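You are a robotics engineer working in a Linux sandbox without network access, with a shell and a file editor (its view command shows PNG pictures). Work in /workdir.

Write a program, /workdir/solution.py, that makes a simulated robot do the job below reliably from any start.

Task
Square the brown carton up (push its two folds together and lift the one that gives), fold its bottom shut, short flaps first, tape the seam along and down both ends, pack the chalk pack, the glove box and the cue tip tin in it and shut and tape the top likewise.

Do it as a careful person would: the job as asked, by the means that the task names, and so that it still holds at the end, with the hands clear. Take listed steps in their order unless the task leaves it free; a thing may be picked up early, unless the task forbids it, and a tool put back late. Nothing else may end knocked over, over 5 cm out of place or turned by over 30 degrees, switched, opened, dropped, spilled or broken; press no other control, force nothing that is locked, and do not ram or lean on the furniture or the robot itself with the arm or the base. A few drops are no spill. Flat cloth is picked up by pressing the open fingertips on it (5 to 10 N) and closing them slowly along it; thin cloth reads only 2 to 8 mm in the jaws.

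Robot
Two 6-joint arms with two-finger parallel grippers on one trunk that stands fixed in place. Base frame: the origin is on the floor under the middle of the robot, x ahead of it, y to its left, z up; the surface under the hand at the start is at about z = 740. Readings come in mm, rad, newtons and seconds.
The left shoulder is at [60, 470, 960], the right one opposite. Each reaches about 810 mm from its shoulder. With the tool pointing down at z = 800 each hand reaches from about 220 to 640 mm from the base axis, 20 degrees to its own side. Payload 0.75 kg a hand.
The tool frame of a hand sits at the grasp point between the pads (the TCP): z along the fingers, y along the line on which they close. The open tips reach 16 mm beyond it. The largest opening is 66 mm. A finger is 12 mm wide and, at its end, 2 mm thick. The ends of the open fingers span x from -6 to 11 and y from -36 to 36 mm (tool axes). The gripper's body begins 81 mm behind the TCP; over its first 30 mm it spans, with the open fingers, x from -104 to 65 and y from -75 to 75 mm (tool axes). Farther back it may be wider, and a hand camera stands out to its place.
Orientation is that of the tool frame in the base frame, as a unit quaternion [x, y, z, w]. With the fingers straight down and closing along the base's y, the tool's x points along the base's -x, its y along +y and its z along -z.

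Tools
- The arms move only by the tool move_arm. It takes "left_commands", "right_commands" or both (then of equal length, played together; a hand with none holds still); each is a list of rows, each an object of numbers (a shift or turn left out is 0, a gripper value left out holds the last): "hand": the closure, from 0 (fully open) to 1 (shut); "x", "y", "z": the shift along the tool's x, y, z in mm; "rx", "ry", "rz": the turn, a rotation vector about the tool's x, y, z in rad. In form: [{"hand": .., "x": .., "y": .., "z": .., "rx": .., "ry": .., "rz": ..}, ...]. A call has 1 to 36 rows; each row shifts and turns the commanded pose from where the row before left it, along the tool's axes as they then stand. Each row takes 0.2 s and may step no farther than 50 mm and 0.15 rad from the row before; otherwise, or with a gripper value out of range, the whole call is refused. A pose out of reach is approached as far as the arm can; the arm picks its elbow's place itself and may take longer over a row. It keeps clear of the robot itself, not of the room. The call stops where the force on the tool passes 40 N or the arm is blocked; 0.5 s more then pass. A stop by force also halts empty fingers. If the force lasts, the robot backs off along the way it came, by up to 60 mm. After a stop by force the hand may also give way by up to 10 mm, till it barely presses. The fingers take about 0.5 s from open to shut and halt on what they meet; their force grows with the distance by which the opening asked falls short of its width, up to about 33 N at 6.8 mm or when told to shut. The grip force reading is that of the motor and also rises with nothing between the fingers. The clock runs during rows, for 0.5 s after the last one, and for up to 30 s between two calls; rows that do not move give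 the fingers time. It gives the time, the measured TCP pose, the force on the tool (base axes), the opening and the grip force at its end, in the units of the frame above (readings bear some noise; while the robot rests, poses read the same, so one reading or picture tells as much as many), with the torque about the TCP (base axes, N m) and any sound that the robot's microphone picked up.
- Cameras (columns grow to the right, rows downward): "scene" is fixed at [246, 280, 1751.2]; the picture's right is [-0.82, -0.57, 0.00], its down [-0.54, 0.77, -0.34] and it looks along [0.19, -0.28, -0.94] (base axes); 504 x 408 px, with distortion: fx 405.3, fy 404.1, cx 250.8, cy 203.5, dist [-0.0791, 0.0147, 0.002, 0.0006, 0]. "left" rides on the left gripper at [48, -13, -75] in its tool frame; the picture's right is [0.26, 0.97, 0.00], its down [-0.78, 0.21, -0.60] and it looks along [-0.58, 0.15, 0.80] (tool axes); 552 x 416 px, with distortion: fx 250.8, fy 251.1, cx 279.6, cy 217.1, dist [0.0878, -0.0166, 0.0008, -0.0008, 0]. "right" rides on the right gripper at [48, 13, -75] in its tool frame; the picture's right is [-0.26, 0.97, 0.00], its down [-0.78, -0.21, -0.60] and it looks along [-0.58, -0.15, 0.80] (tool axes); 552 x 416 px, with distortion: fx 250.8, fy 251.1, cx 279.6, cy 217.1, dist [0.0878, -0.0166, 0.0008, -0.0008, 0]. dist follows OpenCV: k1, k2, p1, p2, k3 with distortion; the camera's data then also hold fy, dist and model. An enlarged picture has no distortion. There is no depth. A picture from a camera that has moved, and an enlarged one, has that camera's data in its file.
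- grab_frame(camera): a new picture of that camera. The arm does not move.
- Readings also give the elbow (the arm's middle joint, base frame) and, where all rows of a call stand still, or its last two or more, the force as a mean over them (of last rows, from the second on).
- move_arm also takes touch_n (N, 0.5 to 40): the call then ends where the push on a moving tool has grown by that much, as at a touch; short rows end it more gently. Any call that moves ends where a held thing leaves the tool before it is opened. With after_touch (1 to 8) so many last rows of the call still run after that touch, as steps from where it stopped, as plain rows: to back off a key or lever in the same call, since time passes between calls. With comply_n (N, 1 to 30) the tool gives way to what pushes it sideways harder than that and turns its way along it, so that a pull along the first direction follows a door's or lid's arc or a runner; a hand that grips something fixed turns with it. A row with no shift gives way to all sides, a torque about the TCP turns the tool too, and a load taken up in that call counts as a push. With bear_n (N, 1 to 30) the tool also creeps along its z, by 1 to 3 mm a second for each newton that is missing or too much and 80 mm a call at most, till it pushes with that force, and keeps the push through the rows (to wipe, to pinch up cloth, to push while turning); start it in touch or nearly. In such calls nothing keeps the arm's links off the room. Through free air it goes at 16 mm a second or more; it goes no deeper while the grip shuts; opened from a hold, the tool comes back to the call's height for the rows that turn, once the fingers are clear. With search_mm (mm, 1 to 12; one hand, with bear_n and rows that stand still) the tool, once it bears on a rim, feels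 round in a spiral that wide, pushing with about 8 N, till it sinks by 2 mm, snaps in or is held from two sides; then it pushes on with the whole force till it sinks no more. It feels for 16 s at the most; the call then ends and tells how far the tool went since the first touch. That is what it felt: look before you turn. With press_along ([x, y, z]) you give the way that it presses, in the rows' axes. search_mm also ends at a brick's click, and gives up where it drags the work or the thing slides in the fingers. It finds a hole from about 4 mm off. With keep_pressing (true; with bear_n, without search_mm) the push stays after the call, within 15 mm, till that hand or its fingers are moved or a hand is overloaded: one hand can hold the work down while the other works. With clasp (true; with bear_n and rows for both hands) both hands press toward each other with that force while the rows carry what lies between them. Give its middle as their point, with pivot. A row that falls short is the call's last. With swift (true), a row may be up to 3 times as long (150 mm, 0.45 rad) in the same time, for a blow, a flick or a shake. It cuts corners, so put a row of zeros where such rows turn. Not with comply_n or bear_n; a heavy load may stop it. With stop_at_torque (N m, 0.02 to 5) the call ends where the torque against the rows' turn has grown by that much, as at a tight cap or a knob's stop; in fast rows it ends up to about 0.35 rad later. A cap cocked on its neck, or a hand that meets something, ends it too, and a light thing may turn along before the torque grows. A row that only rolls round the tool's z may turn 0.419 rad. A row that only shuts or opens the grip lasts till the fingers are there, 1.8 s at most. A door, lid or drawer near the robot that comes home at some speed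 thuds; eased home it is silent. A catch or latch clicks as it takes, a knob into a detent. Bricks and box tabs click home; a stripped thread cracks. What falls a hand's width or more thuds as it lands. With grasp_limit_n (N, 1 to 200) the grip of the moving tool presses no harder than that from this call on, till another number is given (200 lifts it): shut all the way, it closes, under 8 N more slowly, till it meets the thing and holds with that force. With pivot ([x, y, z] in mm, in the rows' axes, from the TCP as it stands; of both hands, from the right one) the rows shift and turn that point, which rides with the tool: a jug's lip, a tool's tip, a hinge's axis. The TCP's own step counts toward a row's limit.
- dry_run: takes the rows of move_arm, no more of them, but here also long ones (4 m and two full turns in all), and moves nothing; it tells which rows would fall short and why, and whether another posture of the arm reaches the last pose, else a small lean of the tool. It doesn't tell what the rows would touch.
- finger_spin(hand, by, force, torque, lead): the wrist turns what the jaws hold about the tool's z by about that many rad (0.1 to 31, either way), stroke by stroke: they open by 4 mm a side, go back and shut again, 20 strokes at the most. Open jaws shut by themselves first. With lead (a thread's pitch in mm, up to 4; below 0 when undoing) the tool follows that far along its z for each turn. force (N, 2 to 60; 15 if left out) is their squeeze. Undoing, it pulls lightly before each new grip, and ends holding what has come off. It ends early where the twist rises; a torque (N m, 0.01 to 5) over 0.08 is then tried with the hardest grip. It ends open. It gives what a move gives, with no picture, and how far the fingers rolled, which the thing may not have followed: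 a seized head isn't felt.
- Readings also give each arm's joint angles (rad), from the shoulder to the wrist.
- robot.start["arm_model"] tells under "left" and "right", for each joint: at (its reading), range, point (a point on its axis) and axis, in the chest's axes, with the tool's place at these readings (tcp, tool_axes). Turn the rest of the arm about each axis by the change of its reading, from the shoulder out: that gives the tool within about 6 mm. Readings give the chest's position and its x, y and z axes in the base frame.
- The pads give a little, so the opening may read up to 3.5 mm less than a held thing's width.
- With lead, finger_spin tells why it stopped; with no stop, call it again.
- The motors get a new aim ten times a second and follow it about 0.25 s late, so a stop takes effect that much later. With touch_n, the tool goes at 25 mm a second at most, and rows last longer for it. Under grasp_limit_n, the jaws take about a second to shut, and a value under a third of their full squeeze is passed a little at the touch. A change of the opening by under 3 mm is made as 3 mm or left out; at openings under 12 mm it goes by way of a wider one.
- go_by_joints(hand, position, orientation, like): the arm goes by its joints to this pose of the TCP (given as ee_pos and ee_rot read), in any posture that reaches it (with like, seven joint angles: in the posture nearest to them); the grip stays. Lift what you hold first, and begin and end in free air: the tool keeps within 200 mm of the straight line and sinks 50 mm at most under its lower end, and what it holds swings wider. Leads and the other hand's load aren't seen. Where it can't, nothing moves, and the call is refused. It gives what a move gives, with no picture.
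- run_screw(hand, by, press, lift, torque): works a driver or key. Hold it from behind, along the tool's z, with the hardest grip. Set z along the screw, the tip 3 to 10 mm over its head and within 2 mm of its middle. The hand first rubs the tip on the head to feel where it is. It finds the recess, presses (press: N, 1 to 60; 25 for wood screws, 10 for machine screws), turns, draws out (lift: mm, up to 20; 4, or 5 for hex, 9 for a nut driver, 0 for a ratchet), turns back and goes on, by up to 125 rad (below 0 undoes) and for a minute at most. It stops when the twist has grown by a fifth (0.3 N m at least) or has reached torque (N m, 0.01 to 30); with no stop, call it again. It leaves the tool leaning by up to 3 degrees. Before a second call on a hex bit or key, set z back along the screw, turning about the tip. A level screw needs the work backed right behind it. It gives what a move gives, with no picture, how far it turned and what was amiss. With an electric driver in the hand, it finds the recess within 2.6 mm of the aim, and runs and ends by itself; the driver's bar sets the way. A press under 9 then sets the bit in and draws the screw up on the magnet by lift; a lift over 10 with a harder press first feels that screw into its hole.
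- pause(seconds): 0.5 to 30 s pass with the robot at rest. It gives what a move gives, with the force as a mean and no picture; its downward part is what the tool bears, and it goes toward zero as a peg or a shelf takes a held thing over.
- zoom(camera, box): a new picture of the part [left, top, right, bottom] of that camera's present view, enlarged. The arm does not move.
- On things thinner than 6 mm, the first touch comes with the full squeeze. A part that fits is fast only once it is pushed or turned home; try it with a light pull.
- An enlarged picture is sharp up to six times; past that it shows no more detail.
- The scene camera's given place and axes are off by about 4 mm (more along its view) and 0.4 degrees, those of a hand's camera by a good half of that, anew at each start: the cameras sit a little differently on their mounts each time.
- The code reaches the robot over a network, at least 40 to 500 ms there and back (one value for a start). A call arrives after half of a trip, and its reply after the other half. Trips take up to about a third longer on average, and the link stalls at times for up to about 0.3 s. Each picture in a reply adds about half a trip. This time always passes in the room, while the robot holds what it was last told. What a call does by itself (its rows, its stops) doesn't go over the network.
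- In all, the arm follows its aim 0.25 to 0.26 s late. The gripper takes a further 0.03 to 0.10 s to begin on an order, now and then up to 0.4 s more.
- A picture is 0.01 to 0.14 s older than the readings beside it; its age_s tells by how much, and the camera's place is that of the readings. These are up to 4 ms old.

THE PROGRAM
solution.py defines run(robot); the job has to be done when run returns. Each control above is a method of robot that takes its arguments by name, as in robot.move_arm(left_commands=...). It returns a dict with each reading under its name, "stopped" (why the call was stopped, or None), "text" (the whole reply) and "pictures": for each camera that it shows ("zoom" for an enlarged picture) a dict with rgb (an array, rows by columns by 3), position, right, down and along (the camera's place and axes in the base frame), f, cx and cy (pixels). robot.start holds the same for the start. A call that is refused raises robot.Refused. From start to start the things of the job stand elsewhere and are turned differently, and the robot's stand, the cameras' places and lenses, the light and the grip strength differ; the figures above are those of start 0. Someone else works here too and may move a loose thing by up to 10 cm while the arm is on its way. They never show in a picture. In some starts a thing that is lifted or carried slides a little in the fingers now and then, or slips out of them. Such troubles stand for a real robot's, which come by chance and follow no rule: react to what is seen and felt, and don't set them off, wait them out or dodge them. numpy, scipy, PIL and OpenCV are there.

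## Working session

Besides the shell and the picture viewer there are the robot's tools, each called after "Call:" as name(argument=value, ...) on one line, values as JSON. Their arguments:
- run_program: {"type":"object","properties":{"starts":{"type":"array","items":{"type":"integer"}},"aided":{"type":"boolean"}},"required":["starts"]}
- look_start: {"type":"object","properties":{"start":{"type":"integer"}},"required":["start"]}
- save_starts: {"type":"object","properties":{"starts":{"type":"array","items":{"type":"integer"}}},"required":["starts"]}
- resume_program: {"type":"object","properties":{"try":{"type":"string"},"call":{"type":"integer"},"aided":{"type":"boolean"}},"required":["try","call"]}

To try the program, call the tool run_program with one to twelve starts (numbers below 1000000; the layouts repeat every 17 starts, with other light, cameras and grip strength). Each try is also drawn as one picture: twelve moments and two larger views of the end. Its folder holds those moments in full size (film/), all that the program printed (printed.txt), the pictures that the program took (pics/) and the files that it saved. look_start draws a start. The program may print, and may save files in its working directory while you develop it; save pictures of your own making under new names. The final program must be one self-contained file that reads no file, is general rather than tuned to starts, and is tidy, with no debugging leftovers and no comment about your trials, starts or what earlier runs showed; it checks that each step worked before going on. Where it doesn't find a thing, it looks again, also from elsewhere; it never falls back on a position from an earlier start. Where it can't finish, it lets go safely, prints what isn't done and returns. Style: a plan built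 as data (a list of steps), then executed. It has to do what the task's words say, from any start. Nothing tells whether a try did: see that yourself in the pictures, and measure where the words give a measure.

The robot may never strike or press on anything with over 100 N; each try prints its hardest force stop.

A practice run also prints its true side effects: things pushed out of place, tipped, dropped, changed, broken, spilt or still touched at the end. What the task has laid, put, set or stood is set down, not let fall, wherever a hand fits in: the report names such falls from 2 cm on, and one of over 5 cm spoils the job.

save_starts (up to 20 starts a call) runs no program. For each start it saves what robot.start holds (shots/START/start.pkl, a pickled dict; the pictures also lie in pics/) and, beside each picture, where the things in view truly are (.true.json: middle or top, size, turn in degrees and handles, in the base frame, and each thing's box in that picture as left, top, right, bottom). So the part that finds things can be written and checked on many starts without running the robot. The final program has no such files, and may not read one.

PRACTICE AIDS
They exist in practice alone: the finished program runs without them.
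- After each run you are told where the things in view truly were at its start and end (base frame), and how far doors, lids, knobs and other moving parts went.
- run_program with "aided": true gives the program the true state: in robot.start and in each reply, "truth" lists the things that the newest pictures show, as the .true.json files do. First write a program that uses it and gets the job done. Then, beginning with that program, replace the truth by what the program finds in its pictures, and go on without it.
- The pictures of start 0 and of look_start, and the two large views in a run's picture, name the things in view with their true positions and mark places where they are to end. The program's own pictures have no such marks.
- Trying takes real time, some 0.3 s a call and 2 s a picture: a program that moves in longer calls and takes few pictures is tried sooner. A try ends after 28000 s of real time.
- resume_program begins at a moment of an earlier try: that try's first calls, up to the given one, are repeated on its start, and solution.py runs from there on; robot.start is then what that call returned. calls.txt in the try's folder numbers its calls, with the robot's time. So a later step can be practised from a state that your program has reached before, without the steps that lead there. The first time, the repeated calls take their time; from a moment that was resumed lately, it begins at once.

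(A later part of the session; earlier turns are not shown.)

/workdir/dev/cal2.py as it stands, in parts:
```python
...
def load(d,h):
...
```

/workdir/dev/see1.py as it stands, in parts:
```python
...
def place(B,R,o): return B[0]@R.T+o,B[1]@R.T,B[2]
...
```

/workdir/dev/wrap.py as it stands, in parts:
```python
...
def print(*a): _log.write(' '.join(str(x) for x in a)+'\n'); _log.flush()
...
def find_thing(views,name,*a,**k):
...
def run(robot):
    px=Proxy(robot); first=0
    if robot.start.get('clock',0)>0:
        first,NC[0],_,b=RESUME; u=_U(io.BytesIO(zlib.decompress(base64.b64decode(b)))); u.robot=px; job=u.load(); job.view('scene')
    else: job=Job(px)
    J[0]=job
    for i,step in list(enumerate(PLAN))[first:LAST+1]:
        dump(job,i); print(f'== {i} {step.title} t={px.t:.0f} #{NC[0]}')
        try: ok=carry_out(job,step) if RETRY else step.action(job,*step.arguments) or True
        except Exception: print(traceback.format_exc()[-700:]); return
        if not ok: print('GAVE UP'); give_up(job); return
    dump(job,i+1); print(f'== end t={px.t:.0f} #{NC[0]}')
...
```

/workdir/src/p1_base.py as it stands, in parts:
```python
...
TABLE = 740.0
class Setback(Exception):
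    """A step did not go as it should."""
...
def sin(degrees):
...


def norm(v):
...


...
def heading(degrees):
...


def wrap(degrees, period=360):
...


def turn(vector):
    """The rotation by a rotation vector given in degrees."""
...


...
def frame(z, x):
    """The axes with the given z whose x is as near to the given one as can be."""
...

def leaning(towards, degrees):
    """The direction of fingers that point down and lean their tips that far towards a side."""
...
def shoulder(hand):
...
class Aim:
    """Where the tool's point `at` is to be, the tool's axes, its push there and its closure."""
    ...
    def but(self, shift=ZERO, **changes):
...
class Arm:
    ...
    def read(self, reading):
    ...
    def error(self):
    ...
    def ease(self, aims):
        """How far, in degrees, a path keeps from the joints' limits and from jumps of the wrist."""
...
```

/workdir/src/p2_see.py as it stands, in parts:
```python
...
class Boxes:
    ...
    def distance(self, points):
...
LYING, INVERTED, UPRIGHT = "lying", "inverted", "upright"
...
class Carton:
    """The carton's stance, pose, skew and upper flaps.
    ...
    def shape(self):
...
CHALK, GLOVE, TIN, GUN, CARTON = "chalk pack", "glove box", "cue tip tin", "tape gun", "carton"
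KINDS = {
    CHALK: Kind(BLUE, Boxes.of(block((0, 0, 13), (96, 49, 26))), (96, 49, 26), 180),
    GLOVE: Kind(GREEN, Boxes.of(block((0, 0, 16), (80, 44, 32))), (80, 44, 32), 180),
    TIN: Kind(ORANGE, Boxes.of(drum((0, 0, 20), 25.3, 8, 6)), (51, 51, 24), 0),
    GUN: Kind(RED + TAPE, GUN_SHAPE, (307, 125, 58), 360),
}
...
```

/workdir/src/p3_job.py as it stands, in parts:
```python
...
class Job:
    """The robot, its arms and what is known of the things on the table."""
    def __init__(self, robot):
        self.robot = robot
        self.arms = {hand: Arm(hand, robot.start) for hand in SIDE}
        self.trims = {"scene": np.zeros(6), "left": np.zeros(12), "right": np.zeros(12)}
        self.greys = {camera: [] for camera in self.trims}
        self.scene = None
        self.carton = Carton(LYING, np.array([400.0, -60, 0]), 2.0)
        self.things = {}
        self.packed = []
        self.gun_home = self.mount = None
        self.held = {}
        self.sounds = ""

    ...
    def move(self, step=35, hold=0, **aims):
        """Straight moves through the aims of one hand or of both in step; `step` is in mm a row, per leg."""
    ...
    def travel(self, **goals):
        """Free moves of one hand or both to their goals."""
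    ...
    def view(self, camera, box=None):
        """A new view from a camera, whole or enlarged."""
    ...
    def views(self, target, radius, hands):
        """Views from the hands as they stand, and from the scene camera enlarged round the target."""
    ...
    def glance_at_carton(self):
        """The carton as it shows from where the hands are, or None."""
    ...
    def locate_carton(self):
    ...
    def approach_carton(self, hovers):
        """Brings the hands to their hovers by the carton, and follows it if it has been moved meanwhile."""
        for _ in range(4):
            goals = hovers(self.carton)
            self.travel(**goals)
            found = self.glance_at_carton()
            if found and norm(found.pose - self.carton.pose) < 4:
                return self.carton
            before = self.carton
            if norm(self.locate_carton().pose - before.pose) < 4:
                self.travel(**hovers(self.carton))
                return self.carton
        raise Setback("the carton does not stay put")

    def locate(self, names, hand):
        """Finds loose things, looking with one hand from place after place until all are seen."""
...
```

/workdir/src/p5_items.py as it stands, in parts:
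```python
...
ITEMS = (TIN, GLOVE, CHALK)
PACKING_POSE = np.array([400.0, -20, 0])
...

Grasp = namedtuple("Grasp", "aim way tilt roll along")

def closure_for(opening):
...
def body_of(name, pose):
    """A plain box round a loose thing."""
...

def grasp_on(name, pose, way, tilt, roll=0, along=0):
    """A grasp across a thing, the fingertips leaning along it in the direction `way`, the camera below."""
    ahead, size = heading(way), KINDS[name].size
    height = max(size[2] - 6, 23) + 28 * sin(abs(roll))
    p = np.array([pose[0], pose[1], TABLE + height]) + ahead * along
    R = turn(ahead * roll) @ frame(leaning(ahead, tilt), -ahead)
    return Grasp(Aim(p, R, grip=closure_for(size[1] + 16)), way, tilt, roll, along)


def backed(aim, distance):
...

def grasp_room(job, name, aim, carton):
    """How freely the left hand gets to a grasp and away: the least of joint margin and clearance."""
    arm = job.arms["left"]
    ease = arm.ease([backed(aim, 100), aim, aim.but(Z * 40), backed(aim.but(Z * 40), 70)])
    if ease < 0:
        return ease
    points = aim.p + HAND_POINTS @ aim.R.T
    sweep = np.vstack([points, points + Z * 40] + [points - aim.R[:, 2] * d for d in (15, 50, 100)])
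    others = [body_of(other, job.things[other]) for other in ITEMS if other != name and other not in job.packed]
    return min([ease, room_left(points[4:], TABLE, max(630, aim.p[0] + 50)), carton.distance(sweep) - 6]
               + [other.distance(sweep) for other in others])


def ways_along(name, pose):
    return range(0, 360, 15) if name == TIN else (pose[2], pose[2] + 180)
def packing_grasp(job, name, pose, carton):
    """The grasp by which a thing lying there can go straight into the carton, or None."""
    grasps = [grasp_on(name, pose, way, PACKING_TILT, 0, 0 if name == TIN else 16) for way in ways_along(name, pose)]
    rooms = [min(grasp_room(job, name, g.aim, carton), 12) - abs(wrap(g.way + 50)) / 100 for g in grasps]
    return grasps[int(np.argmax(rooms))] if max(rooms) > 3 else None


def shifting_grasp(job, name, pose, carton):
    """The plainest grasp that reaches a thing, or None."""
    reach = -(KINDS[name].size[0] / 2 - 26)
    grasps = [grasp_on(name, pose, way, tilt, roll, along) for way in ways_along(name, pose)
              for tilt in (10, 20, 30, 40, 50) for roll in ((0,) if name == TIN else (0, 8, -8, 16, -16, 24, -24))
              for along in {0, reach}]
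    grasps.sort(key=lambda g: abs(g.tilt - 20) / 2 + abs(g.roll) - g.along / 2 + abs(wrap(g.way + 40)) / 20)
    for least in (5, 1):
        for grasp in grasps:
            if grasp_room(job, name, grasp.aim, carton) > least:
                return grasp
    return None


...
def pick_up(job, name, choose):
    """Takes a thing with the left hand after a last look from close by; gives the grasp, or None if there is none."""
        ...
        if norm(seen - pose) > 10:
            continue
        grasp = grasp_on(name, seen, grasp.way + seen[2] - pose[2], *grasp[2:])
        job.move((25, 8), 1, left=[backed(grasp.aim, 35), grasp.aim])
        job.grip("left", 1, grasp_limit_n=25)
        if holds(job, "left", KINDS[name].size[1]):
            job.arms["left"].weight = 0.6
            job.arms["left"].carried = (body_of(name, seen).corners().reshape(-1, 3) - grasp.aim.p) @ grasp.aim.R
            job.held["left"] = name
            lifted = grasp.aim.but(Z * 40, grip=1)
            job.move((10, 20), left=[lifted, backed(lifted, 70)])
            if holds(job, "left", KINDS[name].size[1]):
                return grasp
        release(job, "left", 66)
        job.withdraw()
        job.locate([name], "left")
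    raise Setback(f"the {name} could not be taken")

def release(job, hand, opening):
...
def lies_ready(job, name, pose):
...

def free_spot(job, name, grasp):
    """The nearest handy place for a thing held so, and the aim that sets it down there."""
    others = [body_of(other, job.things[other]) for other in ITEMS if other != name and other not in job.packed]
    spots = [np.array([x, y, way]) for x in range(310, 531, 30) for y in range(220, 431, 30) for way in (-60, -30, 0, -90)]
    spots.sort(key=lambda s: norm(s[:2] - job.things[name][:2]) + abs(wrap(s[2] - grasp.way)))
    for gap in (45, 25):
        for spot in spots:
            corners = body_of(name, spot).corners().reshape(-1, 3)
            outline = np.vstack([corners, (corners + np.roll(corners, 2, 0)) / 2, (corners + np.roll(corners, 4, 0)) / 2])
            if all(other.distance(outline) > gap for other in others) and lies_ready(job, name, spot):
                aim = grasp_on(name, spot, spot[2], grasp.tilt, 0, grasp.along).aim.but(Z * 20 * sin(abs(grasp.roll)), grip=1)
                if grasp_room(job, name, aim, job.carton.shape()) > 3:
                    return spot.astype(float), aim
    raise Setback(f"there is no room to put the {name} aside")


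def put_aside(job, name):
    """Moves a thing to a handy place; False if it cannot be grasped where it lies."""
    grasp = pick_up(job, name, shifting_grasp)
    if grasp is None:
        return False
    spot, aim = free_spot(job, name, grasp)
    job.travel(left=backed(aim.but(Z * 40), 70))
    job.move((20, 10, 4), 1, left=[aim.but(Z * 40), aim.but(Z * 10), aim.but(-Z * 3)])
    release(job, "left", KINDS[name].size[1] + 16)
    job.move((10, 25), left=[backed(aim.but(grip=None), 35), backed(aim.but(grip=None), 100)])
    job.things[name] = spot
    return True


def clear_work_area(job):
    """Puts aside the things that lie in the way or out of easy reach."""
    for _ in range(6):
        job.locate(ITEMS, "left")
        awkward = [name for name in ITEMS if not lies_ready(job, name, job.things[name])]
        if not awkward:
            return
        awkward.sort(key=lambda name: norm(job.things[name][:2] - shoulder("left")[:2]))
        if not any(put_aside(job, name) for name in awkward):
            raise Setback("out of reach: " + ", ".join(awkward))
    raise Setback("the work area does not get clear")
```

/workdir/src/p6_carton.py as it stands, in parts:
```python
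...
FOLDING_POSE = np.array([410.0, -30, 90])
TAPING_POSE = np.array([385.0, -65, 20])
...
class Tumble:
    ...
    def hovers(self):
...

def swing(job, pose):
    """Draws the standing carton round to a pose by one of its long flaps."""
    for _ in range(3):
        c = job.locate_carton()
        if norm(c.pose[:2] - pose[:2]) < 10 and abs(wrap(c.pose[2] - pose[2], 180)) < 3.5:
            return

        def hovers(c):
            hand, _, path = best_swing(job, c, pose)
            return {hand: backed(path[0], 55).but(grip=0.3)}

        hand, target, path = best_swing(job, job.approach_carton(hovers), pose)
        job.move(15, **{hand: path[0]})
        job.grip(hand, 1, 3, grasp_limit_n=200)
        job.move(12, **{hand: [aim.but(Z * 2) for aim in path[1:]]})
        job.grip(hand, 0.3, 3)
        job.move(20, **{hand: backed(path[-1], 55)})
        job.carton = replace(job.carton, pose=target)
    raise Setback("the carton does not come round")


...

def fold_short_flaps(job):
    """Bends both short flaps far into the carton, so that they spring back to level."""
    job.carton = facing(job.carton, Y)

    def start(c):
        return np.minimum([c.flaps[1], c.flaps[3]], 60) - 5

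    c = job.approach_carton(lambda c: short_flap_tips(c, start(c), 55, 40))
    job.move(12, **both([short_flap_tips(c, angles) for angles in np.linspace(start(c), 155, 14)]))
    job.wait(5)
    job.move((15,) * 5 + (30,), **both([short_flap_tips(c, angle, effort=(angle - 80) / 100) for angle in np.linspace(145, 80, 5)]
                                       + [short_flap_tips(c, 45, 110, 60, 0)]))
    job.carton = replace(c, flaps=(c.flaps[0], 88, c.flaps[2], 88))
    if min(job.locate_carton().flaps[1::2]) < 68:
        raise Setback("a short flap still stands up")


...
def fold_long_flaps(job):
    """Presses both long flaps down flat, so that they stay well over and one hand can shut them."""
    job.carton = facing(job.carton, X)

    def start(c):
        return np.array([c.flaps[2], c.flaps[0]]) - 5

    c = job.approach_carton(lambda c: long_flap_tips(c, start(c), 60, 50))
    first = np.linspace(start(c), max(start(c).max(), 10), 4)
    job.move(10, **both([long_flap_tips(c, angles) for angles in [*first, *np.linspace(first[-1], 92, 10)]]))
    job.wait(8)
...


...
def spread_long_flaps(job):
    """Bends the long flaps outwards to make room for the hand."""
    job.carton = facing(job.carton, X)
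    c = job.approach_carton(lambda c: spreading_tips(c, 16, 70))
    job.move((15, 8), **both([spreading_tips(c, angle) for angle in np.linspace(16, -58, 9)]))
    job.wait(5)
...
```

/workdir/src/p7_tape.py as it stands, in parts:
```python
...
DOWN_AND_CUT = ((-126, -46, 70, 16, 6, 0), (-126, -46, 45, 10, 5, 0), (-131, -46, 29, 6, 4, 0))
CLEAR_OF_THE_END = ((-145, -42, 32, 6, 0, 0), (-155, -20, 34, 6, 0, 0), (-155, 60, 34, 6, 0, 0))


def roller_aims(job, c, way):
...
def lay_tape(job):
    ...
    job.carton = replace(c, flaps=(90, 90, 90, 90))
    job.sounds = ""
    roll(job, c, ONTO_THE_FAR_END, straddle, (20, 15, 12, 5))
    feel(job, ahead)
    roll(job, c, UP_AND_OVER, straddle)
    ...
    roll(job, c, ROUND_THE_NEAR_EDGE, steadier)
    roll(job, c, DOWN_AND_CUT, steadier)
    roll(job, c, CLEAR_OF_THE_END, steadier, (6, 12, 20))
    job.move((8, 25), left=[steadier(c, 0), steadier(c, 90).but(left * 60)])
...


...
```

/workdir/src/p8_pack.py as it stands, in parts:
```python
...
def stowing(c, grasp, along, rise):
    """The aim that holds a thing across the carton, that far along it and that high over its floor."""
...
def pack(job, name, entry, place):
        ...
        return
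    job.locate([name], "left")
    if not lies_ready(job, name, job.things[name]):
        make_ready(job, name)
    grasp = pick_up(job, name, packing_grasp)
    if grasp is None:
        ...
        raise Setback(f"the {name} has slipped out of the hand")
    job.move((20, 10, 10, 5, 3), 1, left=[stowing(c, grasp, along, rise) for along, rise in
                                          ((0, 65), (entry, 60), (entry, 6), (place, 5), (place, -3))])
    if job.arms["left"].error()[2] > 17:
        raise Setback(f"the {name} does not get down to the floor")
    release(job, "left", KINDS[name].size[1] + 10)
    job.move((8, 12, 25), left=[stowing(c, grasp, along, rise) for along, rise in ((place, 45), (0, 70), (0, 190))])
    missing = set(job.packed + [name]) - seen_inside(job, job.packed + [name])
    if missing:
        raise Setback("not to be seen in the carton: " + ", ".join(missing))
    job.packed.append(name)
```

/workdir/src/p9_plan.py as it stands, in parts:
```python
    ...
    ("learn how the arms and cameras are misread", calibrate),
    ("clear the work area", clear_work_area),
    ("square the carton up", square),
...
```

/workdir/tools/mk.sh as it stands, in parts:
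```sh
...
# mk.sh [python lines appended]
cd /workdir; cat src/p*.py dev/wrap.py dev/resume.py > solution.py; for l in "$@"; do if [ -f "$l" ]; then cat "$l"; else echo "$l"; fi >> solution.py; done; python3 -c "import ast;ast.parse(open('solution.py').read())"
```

```bash
cd /workdir && cat src/p2_see.py
```

```text
# ---------------------------------------------------------------- shapes

class Boxes:
    """A shape made of boxes: their centres, their axes (as rows) and their half sizes."""

    CORNERS = np.array([[i, j, k] for i in (-1, 1) for j in (-1, 1) for k in (-1, 1)], float)

    def __init__(self, centres, axes, halves):
        self.centres, self.axes, self.halves = (np.asarray(v, float) for v in (centres, axes, halves))

    @classmethod
    def of(cls, parts):
        return cls(*zip(*parts))

    def placed(self, R, origin):
        return Boxes(self.centres @ R.T + origin, self.axes @ R.T, self.halves)

    def corners(self):
        return self.centres[:, None] + (self.CORNERS * self.halves[:, None]) @ self.axes

    def distance(self, points):
        local = np.abs(np.einsum("bij,nbj->nbi", self.axes, points[:, None] - self.centres)) - self.halves
        return float((np.linalg.norm(np.maximum(local, 0), axis=2) + np.minimum(local.max(2), 0)).min())

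    def without(self, box):
        return Boxes(*(np.delete(v, box, 0) for v in (self.centres, self.axes, self.halves)))

    def hit_by(self, origin, rays, reach=np.inf):
        start = np.einsum("bij,bj->bi", self.axes, origin - self.centres)
        step = (rays @ self.axes.reshape(-1, 3).T).reshape(len(rays), len(start), 3) + 1e-12
        a, b = (-self.halves - start) / step, (self.halves - start) / step
        return (np.minimum(np.maximum(a, b).min(2), reach) > np.maximum(np.minimum(a, b).max(2), 0)).any(1)

    def marks(self, spacing):
        """Points along the edges, as the box, the axis of the edge and the place in the box."""
        found = []
        for b, half in enumerate(self.halves):
            for k in np.nonzero(half > 3.5)[0]:
                n = max(2, int(2 * half[k] / spacing))
                for t in ((np.arange(n) + 0.5) / n * 2 - 1) * (half[k] - 2):
                    for s1, s2 in ((1, 1), (1, -1), (-1, 1), (-1, -1)):
                        place = half.copy()
                        place[k], place[k - 1], place[k - 2] = t, s1 * half[k - 1], s2 * half[k - 2]
                        found.append((b, k, place))
        return [np.array(v) for v in zip(*found)]

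    def points(self, box, place):
        return self.centres[box] + np.einsum("ni,nij->nj", place, self.axes[box])


def block(centre, size):
    return [(centre, np.eye(3), np.array(size) / 2)]


def drum(centre, radius, height, n=8):
    half = [radius, radius * np.tan(np.pi / 2 / n), height / 2]
    return [(centre, about_z(np.pi * k / n), half) for k in range(n)]


LENGTH, WIDTH, BOARD, FLAP = 220.0, 150.0, 3.5, 76.0
LONG_CREASE, SHORT_CREASE = 50.75, 46.5


def tube(skew, lower=(0, 0, 0, 0), upper=(0, 0, 0, 0)):
    """The carton round its middle, its length along x; flaps count from -y, +x, +y, -x, inward positive."""
    a, b = X * LENGTH / 2, heading(180 - skew) * WIDTH / 2
    parts = []
    for i, (middle, along) in enumerate(((-b, a), (a, b), (b, -a), (-a, -b))):
        d = unit(along)
        out = cross(d, Z)
        middle = middle + out * BOARD / 2
        crease, half_flap = (SHORT_CREASE, 72.0) if i % 2 else (LONG_CREASE, 107.2)
        parts.append((middle, [d, out, Z], [norm(along) + 0.4, BOARD / 2, crease]))
        for end, angle in ((-Z, lower[i]), (Z, upper[i])):
            u = end * cos(angle) - out * sin(angle)
            parts.append((middle + end * crease + u * FLAP / 2, [d, cross(u, d), u], [half_flap, BOARD / 2, FLAP / 2]))
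    return Boxes.of(parts)


LYING, INVERTED, UPRIGHT = "lying", "inverted", "upright"
MIDDLE = {INVERTED: 126.25, UPRIGHT: 52.5}


@dataclass
class Carton:
    """The carton's stance, pose, skew and upper flaps.

    Lying, the pose is that of the wall it lies on, with the open ends along the heading;
    else it is that of its middle, with the seam along the heading.
    """
    stance: str
    pose: np.ndarray
    skew: float = 90.0
    flaps: tuple = (0, 0, 0, 0)

    @property
    def axes(self):
        return heading(self.pose[2]), heading(self.pose[2] + 90)

    @property
    def crease(self):
        return TABLE + MIDDLE[self.stance] + LONG_CREASE

    def point(self, along, across, z):
        ahead, left = self.axes
        return np.array([self.pose[0], self.pose[1], z]) + ahead * along + left * across

    def local(self, point):
        return np.array([(point - self.point(0, 0, 0)) @ axis for axis in self.axes])

    def numbers(self):
        return np.array([*self.pose, self.skew, *self.flaps], float)

    def given(self, numbers):
        return Carton(self.stance, np.array(numbers[:3]), numbers[3], tuple(numbers[4:]))

    def shape(self):
        if self.stance == LYING:
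            middle = Z * BOARD + (Z * sin(self.skew) - Y * cos(self.skew)) * WIDTH / 2
            return on_table(tube(self.skew).placed(np.column_stack([Y, Z, X]), middle), self.pose)
        lower = (90 if self.stance == UPRIGHT else 0,) * 4
        return on_table(tube(self.skew, lower, self.flaps).placed(np.eye(3), Z * MIDDLE[self.stance]), self.pose)


GUN_MIDDLE = 28.5
GUN_PARTS = block((-88.5, -17, GUN_MIDDLE), (129, 24, 30)) + drum((36, 9, GUN_MIDDLE), 53.5, 48)
TAPE_SPAN = [((108.0, -12, GUN_MIDDLE), about_z(np.radians(62.3)), (53, 0.5, 24))]
GUN_SHAPE = Boxes.of(GUN_PARTS)

# Each colour is one or more ranges: middle hue, half their width and least saturation.
CARD = ((30.5, 7.5, 0.32),)
TAPE = ((30, 6.5, 0.52),)
RED = ((2, 9, 0.3),)
ORANGE = ((17.5, 5.5, 0.38), (21, 6, 0.79))
GREEN = ((130, 30, 0.28),)
BLUE = ((218, 22, 0.28),)

Kind = namedtuple("Kind", "colour shape size period")
CHALK, GLOVE, TIN, GUN, CARTON = "chalk pack", "glove box", "cue tip tin", "tape gun", "carton"
KINDS = {
    CHALK: Kind(BLUE, Boxes.of(block((0, 0, 13), (96, 49, 26))), (96, 49, 26), 180),
    GLOVE: Kind(GREEN, Boxes.of(block((0, 0, 16), (80, 44, 32))), (80, 44, 32), 180),
    TIN: Kind(ORANGE, Boxes.of(drum((0, 0, 20), 25.3, 8, 6)), (51, 51, 24), 0),
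    GUN: Kind(RED + TAPE, GUN_SHAPE, (307, 125, 58), 360),
}


def on_table(shape, pose):
    return shape.placed(turn(Z * pose[2]), [pose[0], pose[1], TABLE])


# ---------------------------------------------------------------- seeing

def ramp(v):
    return np.clip(v, 0, 1)


def tint(rgb, colour):
    """How surely, from 0 to 1, white-balanced pixels are of a colour."""
    hue, saturation, value = np.moveaxis(cv2.cvtColor(rgb, cv2.COLOR_RGB2HSV), -1, 0)
    depth = np.max([np.minimum((half - np.abs(wrap(hue - middle))) / 2, (saturation - least) / 0.08)
                    for middle, half, least in colour], 0)
    return ramp(depth + 0.5) * ramp((value - 0.22) / 0.12)


def table_grey(rgb):
    rgb = rgb[::2, ::2].reshape(-1, 3) + 2.0
    grey = (np.ptp(np.log(rgb), axis=1) < 0.16) & (rgb.mean(1) > 65)
    return np.median(rgb[grey], 0) if grey.sum() > 1500 else None


Match = namedtuple("Match", "box place ray normal pixel")


class View:
    """A picture, undistorted and white-balanced, with the place of its camera."""

    def __init__(self, camera, picture, white, joints):
        self.camera, self.joints = camera, joints
        self.f, self.centre = picture["f"], np.array([picture["cx"], picture["cy"]])
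        rgb = np.ascontiguousarray(picture["rgb"])
        if picture.get("dist") is not None:
            given, wanted = (np.array([[self.f, 0, self.centre[0]], [0, fy, self.centre[1]], [0, 0, 1]])
                             for fy in (picture.get("fy", self.f), self.f))
            rgb = cv2.undistort(rgb, given, np.array(picture["dist"], float), None, wanted)
        self.rgb = (cv2.GaussianBlur(rgb.astype(np.float32), (0, 0), 0.5) + 2) / np.float32(white)
        self.size = np.array(rgb.shape[1::-1])
        u, _, v = np.linalg.svd(np.column_stack([picture["right"], picture["down"], picture["along"]]))
        self.given = self.C, self.R = np.array(picture["position"], float), u @ v
        self.dusk = 0.38
        self.votes = {}

    def lit(self, rgb):
        """Pixels darker than `dusk` may be the robot, so they say nothing about what is behind."""
        return ramp((rgb.mean(-1) - self.dusk) / 0.12)

    def corrected(self, trim):
        """The camera's true place, from six numbers for its mount and six for its arm's joints."""
        C, R = self.given
        if self.joints is None:
            return C + trim[:3], turn(trim[3:6]) @ R
        p0, R0 = forward(self.camera, self.joints)
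        p1, R1 = forward(self.camera, self.joints + np.radians(trim[6:]))
        return p1 + R1 @ (R0.T @ (C - p0) + trim[:3]), R1 @ turn(trim[3:6]) @ R0.T @ R

    def pixels(self, rays):
        return np.clip(self.centre + self.f * rays[..., :2] / np.maximum(rays[..., 2:], 1e-3), -8000, 8000)

    def project(self, points):
        return self.pixels((points - self.C) @ self.R)

    def sample(self, pixels):
        return cv2.remap(self.rgb, pixels.astype(np.float32), None, cv2.INTER_LINEAR, borderValue=(0.01,) * 3)

    def vote(self, colour):
        """Per pixel: for the colour (1), against it (-1) or silent (0)."""
        if colour not in self.votes:
            own = cv2.morphologyEx(tint(self.rgb, colour), cv2.MORPH_CLOSE, np.ones((3, 3)))
            self.votes[colour] = own - (1 - own) * self.lit(self.rgb)
        return self.votes[colour]

    def cover(self, corners, colour):
        """The votes within a shape's outline and the outline's area, both in square mm."""
        rays = (corners - self.C) @ self.R
        pixels = self.pixels(rays)
        low = np.clip(pixels.min((0, 1)), 0, self.size).astype(int)
        high = np.clip(pixels.max((0, 1)) + 2, 0, self.size).astype(int)
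        if (high <= low).any():
            return np.zeros(2)
        mask = np.zeros((high - low)[::-1], np.uint8)
        for box in np.round((pixels - low) * 8).astype(np.int32):
            cv2.fillConvexPoly(mask, cv2.convexHull(box), 1, shift=3)
        area = cv2.countNonZero(mask) * (max(rays[..., 2].mean(), 50) / self.f) ** 2
        return area * np.array([cv2.mean(self.vote(colour)[low[1]:high[1], low[0]:high[0]], mask)[0], 1])

    def blobs(self, colour, height, least):
        """Where patches of a colour would lie if they were at that height."""
        _, _, stats, middles = cv2.connectedComponentsWithStats((self.vote(colour) > 0.5).astype(np.uint8))
        for area, middle in zip(stats[1:, 4], middles[1:]):
            ray = self.R @ np.append((middle - self.centre) / self.f, 1)
            depth = (height - self.C[2]) / min(ray[2], -1e-3)
            if area > 12 and area * (depth / self.f) ** 2 > least:
                yield self.C + ray * depth

    def contrast(self, points, directions):
        """How plainly, from 0 to 1, the picture shows an edge of the given direction at each point."""
        pixels = self.project(points)
        along = self.project(points + directions) - pixels
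        along /= np.linalg.norm(along, axis=1)[:, None] + 1e-9
        across = along[:, ::-1] * [-1, 1]
        rows = [np.log(0.06 + self.sample(pixels[:, None] + along[:, None] * s + across[:, None] * np.arange(-3, 4)[:, None]))
                for s in (-3, 0, 3)]
        steps = np.array([row[:, 2:] - row[:, :-2] for row in rows])
        steady = np.linalg.norm(steps.mean(0), axis=2) - 1.5 * np.linalg.norm(steps.std(0), axis=2)
        return ramp(steady.max(1) / 0.1)

    def match(self, shape, marks, colour, reach, camera):
        """Finds the picture's colour edges within so many pixels of the shape's outline."""
        (box, axis, place), (C, R) = marks, camera
        ray = shape.points(box, place) - C
        ray /= np.linalg.norm(ray, axis=1)[:, None]
        normal = np.cross(ray, shape.axes[box, axis])
        slant, pixels = np.linalg.norm(normal, axis=1), self.pixels(ray @ R)
        k = np.nonzero((slant > 0.3) & (pixels > 4).all(1) & (pixels < self.size - 5).all(1))[0]
        ray, normal = ray[k], normal[k] / slant[k, None]
        ahead, behind = (shape.hit_by(C, ray + s / self.f * normal) for s in (0.15, -0.15))
        normal[ahead] *= -1
        k, ray, normal = (v[ahead != behind] for v in (k, ray, normal))
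        bold = shape.hit_by(C, ray - 4 / self.f * normal) & ~shape.hit_by(C, ray + 5 / self.f * normal)
        k, ray, normal = k[bold], ray[bold] @ R, normal[bold] @ R
        pixel = ray[:, 2] ** 1.5 / self.f
        if not len(k):
            return Match(box[k], place[k], ray, normal, pixel)
        t = np.arange(-reach - 4, reach + 4.1, 0.5)
        rgb = self.sample(self.pixels(ray[:, None] + normal[:, None] * (t * pixel[:, None])[..., None]))
        own = tint(rgb, colour)
        inside, outside = (np.cumsum(np.pad(v, ((0, 0), (1, 0))), 1) for v in (own, (1 - own) * self.lit(rgb)))
        j = np.arange(8, len(t) - 8)
        clear = (inside[:, j - 1] - inside[:, j - 8]) * (outside[:, j + 9] - outside[:, j + 2]) / 49
        best = (clear * (1 - 0.25 * (t[j] / reach) ** 2)).argmax(1)
        rows = np.arange(len(k))
        across = (rgb - rgb.mean(2, keepdims=True))[rows[:, None], j[best][:, None] + np.arange(-7, 8)]
        fall = np.einsum("nij,nj->ni", across[:, :-1] - across[:, 1:], across[:, :4].mean(1) - across[:, -4:].mean(1))
        fall = np.maximum(fall, 0) ** 2 + 1e-12
        shift = t[j[best]] + fall @ np.arange(-3.25, 3.5, 0.5) / fall.sum(1)
        ray = ray + normal * (shift * pixel)[:, None]
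        good = clear[rows, best] > 0.55
        return Match(box[k][good], place[k][good], ray[good], normal[good], pixel[good])


def misfit(camera, shape, match):
    """How many pixels the shape's outline lies outside the matched edges."""
    ray = (shape.points(match.box, match.place) - camera[0]) @ camera[1]
    return ((ray / np.linalg.norm(ray, axis=1)[:, None] - match.ray) * match.normal).sum(1) / match.pixel


def least_squares(residuals, x, prior, spread, scale, rounds):
    """Robust Gauss-Newton with a Gaussian prior; gives the estimate and its standard deviations."""
    stiffness = np.diag((2 * scale / np.asarray(spread, float)) ** 2)
    for _ in range(rounds):
        r = residuals(x)
        J = np.column_stack([(residuals(x + 1e-3 * e) - r) / 1e-3 for e in np.eye(len(x))])
        w = 1 / (1 + (r / scale) ** 2)
        H = J.T @ (J * w[:, None]) + stiffness
        x = x - np.linalg.solve(H, J.T @ (w * r) + stiffness @ (x - prior))
    return x, 2 * scale * np.sqrt(np.diag(np.linalg.inv(H)))


def cover(views, shape, colour):
    corners = shape.corners()
    return sum(view.cover(corners, colour) for view in views)


def climb(views, build, colour, x, steps, halvings):
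    """Pattern search for the parameters whose outlines hold most of the colour and least else."""
    x, steps = np.array(x, float), np.array(steps, float)
    best = cover(views, build(x), colour)[0]
    for _ in range(halvings):
        for _ in range(12):
            before = best
            for move in np.diag(steps)[steps > 0]:
                for trial in (x + move, x - move):
                    score = cover(views, build(trial), colour)[0]
                    if score > best + 1:
                        x, best = trial, score
                        break
            if best == before:
                break
        steps /= 2
    return x, best


Fit = namedtuple("Fit", "x doubt edges share matches")


def refine(views, build, colour, x, spread, reaches=(8, 4, 3), spacing=9, nudge=0.25):
    """Fits the parameters to the colour edges; counts the edges that agree and their share of those found.

    Each camera may turn a little as well, since none is placed exactly.
    """
    n, build = len(x), lru_cache(2)(build)
    prior = x = np.concatenate([x, np.zeros(2 * len(views))])
    spread = np.concatenate([spread, np.full(2 * len(views), nudge)])
    marks = build(tuple(x[:n])).marks(spacing)

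    def cameras(trial):
        return [(view.C, view.R @ turn([*angles, 0])) for view, angles in zip(views, trial[n:].reshape(-1, 2))]

    def residuals(trial):
        shape = build(tuple(trial[:n]))
        return np.concatenate([misfit(camera, shape, match) for camera, match in zip(cameras(trial), matches)])

    for reach in reaches:
        matches = [view.match(build(tuple(x[:n])), marks, colour, reach, camera) for view, camera in zip(views, cameras(x))]
        x, doubt = least_squares(residuals, x, prior, spread, reach / 5, 3)
    agree = np.abs(residuals(x)) < 1.5
    return Fit(x[:n], doubt[:n], int(agree.sum()), agree.sum() / max(1, len(agree)), matches)


def find_thing(views, name, guess=None):
    """The pose (x, y, yaw) of a loose thing on the table, or None."""
    kind = KINDS[name]

    def build(x):
        return on_table(kind.shape, x)

    seeds = []
    for view in views:
        for p in view.blobs(kind.colour, TABLE + 0.8 * kind.size[2], 0.15 * kind.size[1] ** 2):
            if 200 < p[0] < 800 and abs(p[1]) < 750 and all(norm(p - s) > 30 for s in seeds):
                seeds.append(p)
    starts = [(p[0], p[1], yaw) for p in seeds for yaw in range(0, max(kind.period, 1), 60)]
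    starts += [] if guess is None else [guess]
    if not starts:
        return None
    steps = np.array([kind.size[1] / 4, kind.size[1] / 4, 16 * bool(kind.period)])
    x, _ = max((climb(views, build, kind.colour, s, steps, 2) for s in starts), key=lambda r: r[1])
    x, _ = climb(views, build, kind.colour, x, steps / 4, 3)
    fit = refine(views, build, kind.colour, x, (10, 10, 10 if kind.period else 0.01), spacing=4)
    seen = max(view.cover(build(fit.x).corners(), kind.colour)[0] for view in views)
    if fit.edges < 15 or fit.share < 0.6 or fit.doubt.max() > 4 or seen < 0.3 * kind.size[1] ** 2:
        return None
    return np.array([fit.x[0], fit.x[1], wrap(fit.x[2], kind.period or 360)])


FLAP_ANGLES = np.arange(-60, 121, 3)
FLAP_RIM = np.array([(a, 1, 0) for a in np.linspace(-0.85, 0.85, 10)]
                    + [(a, b, 0) for a in (-1, 1) for b in np.linspace(-0.4, 0.8, 6)])


def flap_evidence(views, carton, i):
    """For each angle, how well the views show the free edges of an upper flap standing so."""
    box, points, directions = 3 * i + 2, [], []
    for angle in FLAP_ANGLES:
        shape = replace(carton, flaps=(angle,) * 4).shape()
        axes = shape.axes[box][[0, 2, 1]]
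        points.append(shape.centres[box] + FLAP_RIM * shape.halves[box][[0, 2, 1]] @ axes)
        directions.append(axes[(FLAP_RIM[:, 1] < 1).astype(int)])
    points, directions, rest = np.vstack(points), np.vstack(directions), carton.shape().without(box)
    votes = sum((view.contrast(points, directions) - 0.3) * ~rest.hit_by(view.C, points - view.C, 0.995) for view in views)
    return votes.reshape(len(FLAP_ANGLES), -1).sum(1)


def with_flaps_seen(views, carton):
    """The carton with each upper flap at the angle that the views support best."""
    for i in (0, 2, 1, 3) * 2:
        merit = flap_evidence(views, carton, i) - np.minimum(np.abs(FLAP_ANGLES - carton.flaps[i]) / 12, 3)
        carton = replace(carton, flaps=carton.flaps[:i] + (FLAP_ANGLES[merit.argmax()],) + carton.flaps[i + 1:])
    return carton


def find_carton(views, expected):
    """The carton near where and how it is expected, or None."""
    def build(x):
        return expected.given(x).shape()

    standing = expected.stance != LYING
    skew = 0 if standing or expected.skew < 10 else 8
    x, _ = climb(views, build, CARD, expected.numbers(), (20, 20, 8, skew, 0, 0, 0, 0), 5)
    spread = (10, 10, 5, 3 if standing else 0.05 + skew) + (4,) * 4
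    fit = refine(views, build, CARD, x, spread)
    if standing:
        x = with_flaps_seen(views, expected.given(np.r_[fit.x[:4], x[4:]])).numbers()
        fit = refine(views, build, CARD, x, spread[:4] + (1.5,) * 4)
    if fit.edges < 50 or fit.share < 0.7 or fit.doubt[:3].max() > 4.5:
        return None
    return expected.given(fit.x)


def edges_of(view, shape):
    """Matches a shape in a view whose camera is only roughly placed; None if it does not fit well."""
    def build(x):
        return shape.placed(np.eye(3), np.array(x[:3]) - view.C).placed(turn(x[3:]), view.C)

    fit = refine([view], build, CARD, np.zeros(6), (20, 20, 20, 6, 6, 6), (30, 16, 8, 4, 3))
    return fit.matches[0] if fit.edges >= 50 and fit.share > 0.85 else None


def fit_trims(views, matches, carton):
    """Finds the cameras' mounts, the joints' offsets and the flat carton's pose that explain all edges."""
    arm = [2, 2, 3, 0.25, 0.25, 0.25, 3, 3, 3, 3, 3, 3]
    spread = [50, 50, 10] + [5, 5, 7, 0.5, 0.5, 0.5] + arm + arm
    parts = {"scene": slice(3, 9), "left": slice(9, 21), "right": slice(21, 33)}
    x = prior = np.concatenate([carton.pose, np.zeros(30)])
    flat = replace(carton, pose=ZERO).shape().placed(np.eye(3), -Z * TABLE)

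    def residuals(trial):
        shape = on_table(flat, trial)
        return np.concatenate([misfit(v.corrected(trial[parts[v.camera]]), shape, m) for v, m in zip(views, matches)])

    for scale, rounds in ((4, 3), (2, 1), (0.6, 3)):
        x, _ = least_squares(residuals, x, prior, spread, scale, rounds)
    return x[:3], {camera: x[part] for camera, part in parts.items()}, np.median(np.abs(residuals(x)))
```

```bash
cd /workdir && ls runs | tail -12; ls shots | head -30; cat runs/047_start14/log.txt | grep -E "^==" ; python3 - <<'E'
import json,glob
for f in sorted(glob.glob('/workdir/shots/*/pics/000_scene.true.json'),key=lambda f:int(f.split('/')[3])):
    d=json.load(open(f)); d=d if isinstance(d,list) else d.get('things',d)
    s=f.split('/')[3]+': '
    for t in d:
        if t['name'] in('chalk pack','glove box','cue tip tin','brown carton','red tape gun') : s+=f"{t['name'][:5]}({t['centre'][0]:.0f},{t['centre'][1]:.0f},{t['yaw']:.0f}) "
    print(s)
E
```

```text
036_start14
037_start14
038_start14
039_start14
040_start14
041_start14
042_start14
043_start14
044_start14
045_start14
046_start14
047_start14
0
1
10
11
12
13
14
15
16
2
3
4
5
6
7
8
9
== 8 tape t=328 #213
== 9 back t=391 #244
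== end t=409 #252
0: brown(453,-30,-91) chalk(568,332,122) glove(475,191,31) cue t(331,147,-173) 
1: brown(384,-36,-93) chalk(556,271,-160) glove(427,231,-108) cue t(411,334,-95) red t(423,-438,-12) 
2: brown(438,-87,-85) chalk(570,246,94) glove(458,222,12) cue t(424,88,31) 
3: brown(405,-55,-90) chalk(589,180,60) glove(482,286,-53) cue t(297,103,47) red t(434,-463,5) 
4: brown(424,-56,-114) chalk(512,155,-159) glove(352,291,-149) cue t(283,110,-2) red t(483,-450,1) 
5: brown(424,-86,-88) chalk(672,221,-28) glove(469,90,34) cue t(347,236,-24) 
6: brown(455,-55,-90) chalk(668,146,9) glove(440,253,138) cue t(547,111,-84) 
7: brown(344,-6,-88) chalk(431,296,-161) glove(658,181,106) cue t(549,-10,-177) 
8: chalk(616,193,-109) glove(497,154,-129) cue t(409,254,49) 
9: brown(419,-29,-76) chalk(553,288,-11) glove(359,341,113) cue t(397,142,-5) 
10: chalk(542,228,-133) glove(420,133,118) cue t(294,215,-159) red t(450,-455,19) 
11: brown(427,-50,-80) chalk(603,145,176) glove(424,163,-155) cue t(281,214,167) red t(449,-411,-9) 
12: chalk(553,269,-41) glove(413,80,-8) cue t(390,193,-8) 
13: brown(455,-55,-90) chalk(620,269,-163) glove(552,107,0) cue t(470,214,68) 
14: brown(351,-79,-67) chalk(354,232,-168) glove(481,130,114) cue t(527,-5,6) 
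15: brown(455,-55,-90) chalk(643,159,-134) glove(472,116,-47) cue t(387,232,-81) red t(484,-463,5) 
16: brown(413,-84,-66) chalk(685,148,124) glove(522,268,-144) cue t(439,147,125) 
```

View /workdir/start0/pics/000_scene.png

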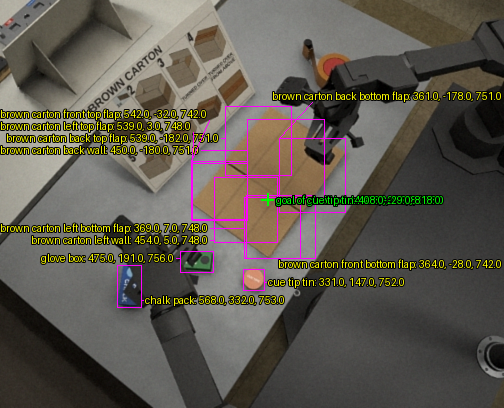

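```bash
cd /workdir && python3 - <<'E'
import re
def sub(f,a,b,n=1):
    s=open(f).read(); assert s.count(a)>=1,(f,a); open(f,'w').write(s.replace(a,b) if n==0 else s.replace(a,b,n))
f='src/p3_job.py'
sub(f,"""        self.packed = []
        self.gun_home = self.mount = None
""","""        self.packed, self.offered = [], set()
        self.grasp = self.gun_home = self.mount = None
        self.strip_laid = False
""")
sub(f,'''        """Brings the hands to their hovers by the carton, and follows it if it has been moved meanwhile."""
        for _ in range(4):
            goals = hovers(self.carton)
            self.travel(**goals)
            found = self.glance_at_carton()
            if found and norm(found.pose - self.carton.pose) < 4:
                return self.carton
            before = self.carton
            if norm(self.locate_carton().pose - before.pose) < 4:
                self.travel(**hovers(self.carton))
                return self.carton
        raise Setback("the carton does not stay put")
''','''        """Brings the hands to their hovers by the carton and makes sure that it is still there."""
        before = self.carton
        self.travel(**hovers(before))
        found = self.glance_at_carton()
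        if found is None or norm(found.pose - before.pose) > 4:
            if norm(self.locate_carton().pose - before.pose) > 8:
                raise Setback("the carton has been moved")
            self.travel(**hovers(self.carton))
        return self.carton
''')
f='src/p6_carton.py'
sub(f,'''def swing(job, pose):
    """Draws the standing carton round to a pose by one of its long flaps."""
    for _ in range(3):
        c = job.locate_carton()
        if norm(c.pose[:2] - pose[:2]) < 10 and abs(wrap(c.pose[2] - pose[2], 180)) < 3.5:
''','''def swing(job, pose, tolerance):
    """Draws the standing carton round to a pose by one of its long flaps, unless it is near enough."""
    for _ in range(4):
        c = job.locate_carton()
        if norm(c.pose[:2] - pose[:2]) < tolerance and abs(wrap(c.pose[2] - pose[2], 180)) < tolerance / 3:
''')
sub(f,'''def fold_short_flaps(job):
    """Bends both short flaps far into the carton, so that they spring back to level."""
''','''def fold_short_flaps(job, farthest):
    """Bends both short flaps far into the carton, so that they spring back to level."""
    swing(job, FOLDING_POSE, 25)
''')
sub(f,"np.linspace(start(c), 155, 14)","np.linspace(start(c), farthest, 14)")
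sub(f,'''so that they stay well over and one hand can shut them."""
''','''so that they stay well over and one hand can shut them."""
    swing(job, TAPING_POSE, 10)
''')
sub(f,'''    """Bends the long flaps outwards to make room for the hand."""
''','''    """Bends the long flaps outwards to make room for the hand."""
    swing(job, PACKING_POSE, 25)
''')
f='src/p7_tape.py'
sub(f,"(-155, 60, 34, 6, 0, 0))\n","(-155, 60, 34, 6, 0, 0))\nPULLING_OFF = ((-195, 50, 55, 12, 0, 0),)\n")
sub(f,'''    job.sounds = ""
    roll(job, c, ONTO''','''    roll(job, c, ONTO''')
sub(f,'''    roll(job, c, DOWN_AND_CUT, steadier)
''','''    job.sounds = ""
    roll(job, c, DOWN_AND_CUT, steadier)
''')
f='src/p5_items.py'
sub(f,'"aim way tilt roll along"','"aim way tilt along"')
sub(f,'''def grasp_on(name, pose, way, tilt, roll=0, along=0):''','''def grasp_on(name, pose, way, tilt, along):''')
sub(f,'''    height = max(size[2] - 6, 23) + 28 * sin(abs(roll))
    p = np.array([pose[0], pose[1], TABLE + height]) + ahead * along
    R = turn(ahead * roll) @ frame(leaning(ahead, tilt), -ahead)
    return Grasp(Aim(p, R, grip=closure_for(size[1] + 16)), way, tilt, roll, along)
''','''    p = np.array([pose[0], pose[1], TABLE + max(size[2] - 6, 23)]) + ahead * along
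    return Grasp(Aim(p, frame(leaning(ahead, tilt), -ahead), grip=closure_for(size[1] + 16)), way, tilt, along)
''')
sub(f,"PACKING_TILT, 0, 0 if","PACKING_TILT, 0 if")
sub(f,'''    grasps = [grasp_on(name, pose, way, tilt, roll, along) for way in ways_along(name, pose)
              for tilt in (10, 20, 30, 40, 50) for roll in ((0,) if name == TIN else (0, 8, -8, 16, -16, 24, -24))
              for along in {0, reach}]
    grasps.sort(key=lambda g: abs(g.tilt - 20) / 2 + abs(g.roll) - g.along / 2 + abs(wrap(g.way + 40)) / 20)
''','''    grasps = [grasp_on(name, pose, way, tilt, along) for way in ways_along(name, pose)
              for tilt in (0, 10, 20, 30, 40, 50) for along in {0, reach}]
    grasps.sort(key=lambda g: abs(g.tilt - 20) / 2 - g.along / 2 + abs(wrap(g.way + 40)) / 20)
''')
sub(f,'''    others = [body_of(other, job.things[other]) for other in ITEMS if other != name and other not in job.packed]
    return min([ease''','''    return min([ease''')
sub(f,"for other in others])\n\n\ndef ways_along","for other in neighbours(job, name)])\n\n\ndef ways_along")
sub(f,'''def grasp_room(''','''def neighbours(job, name):
    return [body_of(other, job.things[other]) for other in ITEMS if other != name and other not in job.packed]


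def gap_to(shapes, name, pose):
    """How far a thing lying there would keep from the shapes."""
    corners = body_of(name, pose).corners().reshape(-1, 3)
    outline = np.vstack([(corners + np.roll(corners, k, 0)) / 2 for k in (0, 2, 4)])
    return min((shape.distance(outline) for shape in shapes), default=np.inf)


def grasp_room(''')
sub(f,'''            job.held["left"] = name
''','''            job.held["left"], job.grasp = name, grasp
''')
s=open(f).read(); i=s.index('def free_spot')
s=s[:i]+'''def free_spot(job, name, grasp):
    """The nearest handy place for a thing held so, and the aim that sets it down there."""
    carton = job.carton.shape()
    spots = [np.array([x, y, way], float) for x in range(310, 531, 30) for y in range(220, 431, 30) for way in (-60, -30, 0, -90)]
    spots.sort(key=lambda s: norm(s[:2] - job.things[name][:2]) + abs(wrap(s[2] - grasp.way)))
    for gap in (45, 25):
        for spot in spots:
            if gap_to(neighbours(job, name) + [carton], name, spot) > gap and lies_ready(job, name, spot):
                aim = grasp_on(name, spot, spot[2], grasp.tilt, grasp.along).aim.but(grip=1)
                if grasp_room(job, name, aim, carton) > 3:
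                    return spot, aim
    raise Setback(f"there is no room to put the {name} aside")


def set_down(job):
    """Sets what the left hand holds down at a handy place."""
    name = job.held.get("left")
    if name is None:
        return
    spot, aim = free_spot(job, name, job.grasp)
    job.travel(left=backed(aim.but(Z * 40), 70))
    job.move((20, 10, 4), 1, left=[aim.but(Z * 40), aim.but(Z * 10), aim.but(-Z * 3)])
    release(job, "left", KINDS[name].size[1] + 16)
    job.things[name] = spot
    job.move((10, 25), left=[backed(aim.but(grip=None), 35), backed(aim.but(grip=None), 100)])


def drag(job, name):
    """Draws a thing nearer with the fingertips pressed on its top; False if they do not reach it."""
    pose, arm = job.things[name], job.arms["left"]
    top = np.array([pose[0], pose[1], TABLE + KINDS[name].size[2]])
    outwards = np.degrees(np.arctan2(*(top - shoulder("left"))[1::-1]))
    obstacles = neighbours(job, name) + [job.carton.shape()]

    def room(pull):
        return min(gap_to(obstacles, name, pose + pull * t) for t in (0.3, 0.6, 1))

    pull = max((-heading(outwards + veer) * 90 for veer in (0, 15, -15, 30, -30, 45, -45)), key=lambda v: min(room(v), 35))
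    for tilt in (25, 35, 45, 55):
        aim = Aim(top, frame(leaning(heading(outwards), tilt), -heading(outwards)), grip=0.6, at=np.array([5, 0, 16.0]))
        path = [aim.but(Z * 70), aim.but(Z * 12), aim.but(push=-Z * 6), aim.but(pull, push=-Z * 6), aim.but(pull), aim.but(pull + Z * 70)]
        if arm.ease(path) > 5:
            job.travel(left=path[0])
            seen = find_thing(job.views(top, 130, ["left"]), name, pose)
            if seen is not None and norm(seen[:2] - pose[:2]) < 8:
                job.move((20, 5, 8, 8, 25), left=path[1:])
            return True
    return False


def shift_thing(job, name):
    """Brings a thing to a handy place, or at least nearer; False if it is out of reach."""
    if pick_up(job, name, shifting_grasp) is None:
        return drag(job, name)
    set_down(job)
    return True


def make_ready(job, names):
    """Moves things until each of those named lies out of the way and handy to be packed."""
    loose = [name for name in ITEMS if name not in job.packed]
    for _ in range(9):
        job.locate(loose, "left")
        awkward = [name for name in names if not lies_ready(job, name, job.things[name])]
        if not awkward:
            return
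        awkward.sort(key=lambda name: (shifting_grasp(job, name, job.things[name], job.carton.shape()) is None,
                                       norm(job.things[name][:2] - shoulder("left")[:2])))
        if not any(shift_thing(job, name) for name in awkward):
            raise Setback("out of reach: " + ", ".join(awkward))
    raise Setback("the things do not come to lie handy")
'''
open(f,'w').write(s)
f='src/p8_pack.py'
sub(f,'''    job.locate([name], "left")
    if not lies_ready(job, name, job.things[name]):
        make_ready(job, name)
''','''    make_ready(job, [name])
''')
sub(f,'''    job.move((20, 10, 10, 5, 3), 1, left=[stowing(c, grasp, along, rise) for along, rise in
                                          ((0, 65), (entry, 60), (entry, 6), (place, 5), (place, -3))])
    if job.arms["left"].error()[2] > 17:
        raise Setback(f"the {name} does not get down to the floor")
    release(job, "left", KINDS[name].size[1] + 10)
    job.move((8, 12, 25), left=[stowing(c, grasp, along, rise) for along, rise in ((place, 45), (0, 70), (0, 190))])
''','''    try:
        job.move((20, 10, 10, 5, 3), 1, left=[stowing(c, grasp, along, rise) for along, rise in
                                              ((0, 65), (entry, 60), (entry, 6), (place, 5), (place, -3))])
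        if job.arms["left"].error()[2] > 17:
            raise Setback(f"the {name} does not get down to the floor")
        release(job, "left", KINDS[name].size[1] + 10)
    finally:
        job.move((8, 12, 25), left=[stowing(c, grasp, along, rise) for along, rise in ((place, 45), (0, 70), (0, 190))])
''')
sub('src/p9_plan.py','clear_work_area),','make_ready, ITEMS),')
sub('dev/wrap.py',"give_up(job); return","return")
sub('dev/wrap.py',"job=u.load(); job.view('scene')","job=u.load(); [job.__dict__.setdefault(k,v) for k,v in Job(px).__dict__.items()]; job.view('scene')")
E
cat > dev/t21.py <<'E'
exec(open('/workdir/dev/off.py').read())
class R: start=pickle.load(open('/workdir/shots/0/start.pkl','rb'))
for s in range(17):
    T={}
    for f in glob.glob(f'/workdir/shots/{s}/pics/*.true.json'):
        d=json.load(open(f)); d=d if isinstance(d,list) else d.get('things',d)
        for t in d: T[t['name']]=t
    job=Job(R); c=T.get('brown carton')
    job.carton=Carton(LYING,np.array([*c['centre'][:2],c['yaw']+90]) if c else np.array([420.,-60,0]),2.0)
    for n in ITEMS: job.things[n]=np.array([*T[n]['centre'][:2],T[n]['yaw']],float)
    out=f'{s}: '
    for n in ITEMS:
        p=job.things[n]
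        if lies_ready(job,n,p): out+=f'{n[:3]} ready | '
        else:
            g=shifting_grasp(job,n,p,job.carton.shape()); out+=f'{n[:3]} '+('DRAG' if g is None else f'w{wrap(g.way):.0f} t{g.tilt} a{g.along:.0f}')+' | '
    print(out)
E
python3 dev/t21.py
```

```text
0: cue w-45 t20 a0 | glo w31 t20 a0 | cha ready | 
1: cue ready | glo ready | cha ready | 
2: cue w-45 t20 a0 | glo ready | cha ready | 
3: cue w-45 t20 a0 | glo ready | cha DRAG | 
4: cue w-90 t20 a0 | glo ready | cha w21 t20 a0 | 
5: cue ready | glo w34 t20 a0 | cha ready | 
6: cue w-45 t20 a0 | glo ready | cha w9 t50 a0 | 
7: cue w-45 t40 a0 | glo w-74 t40 a0 | cha ready | 
8: cue ready | glo w-129 t20 a0 | cha DRAG | 
9: cue w-45 t20 a0 | glo ready | cha ready | 
10: cue ready | glo w-62 t20 a0 | cha ready | 
11: cue ready | glo w25 t20 a0 | cha w-4 t20 a0 | 
12: cue ready | glo DRAG | cha ready | 
13: cue ready | glo w0 t20 a0 | cha ready | 
14: cue w-45 t30 a0 | glo w-66 t20 a0 | cha ready | 
15: cue ready | glo w-47 t20 a0 | cha DRAG | 
16: cue w-45 t20 a0 | glo ready | cha w-56 t50 a-22 | 
```

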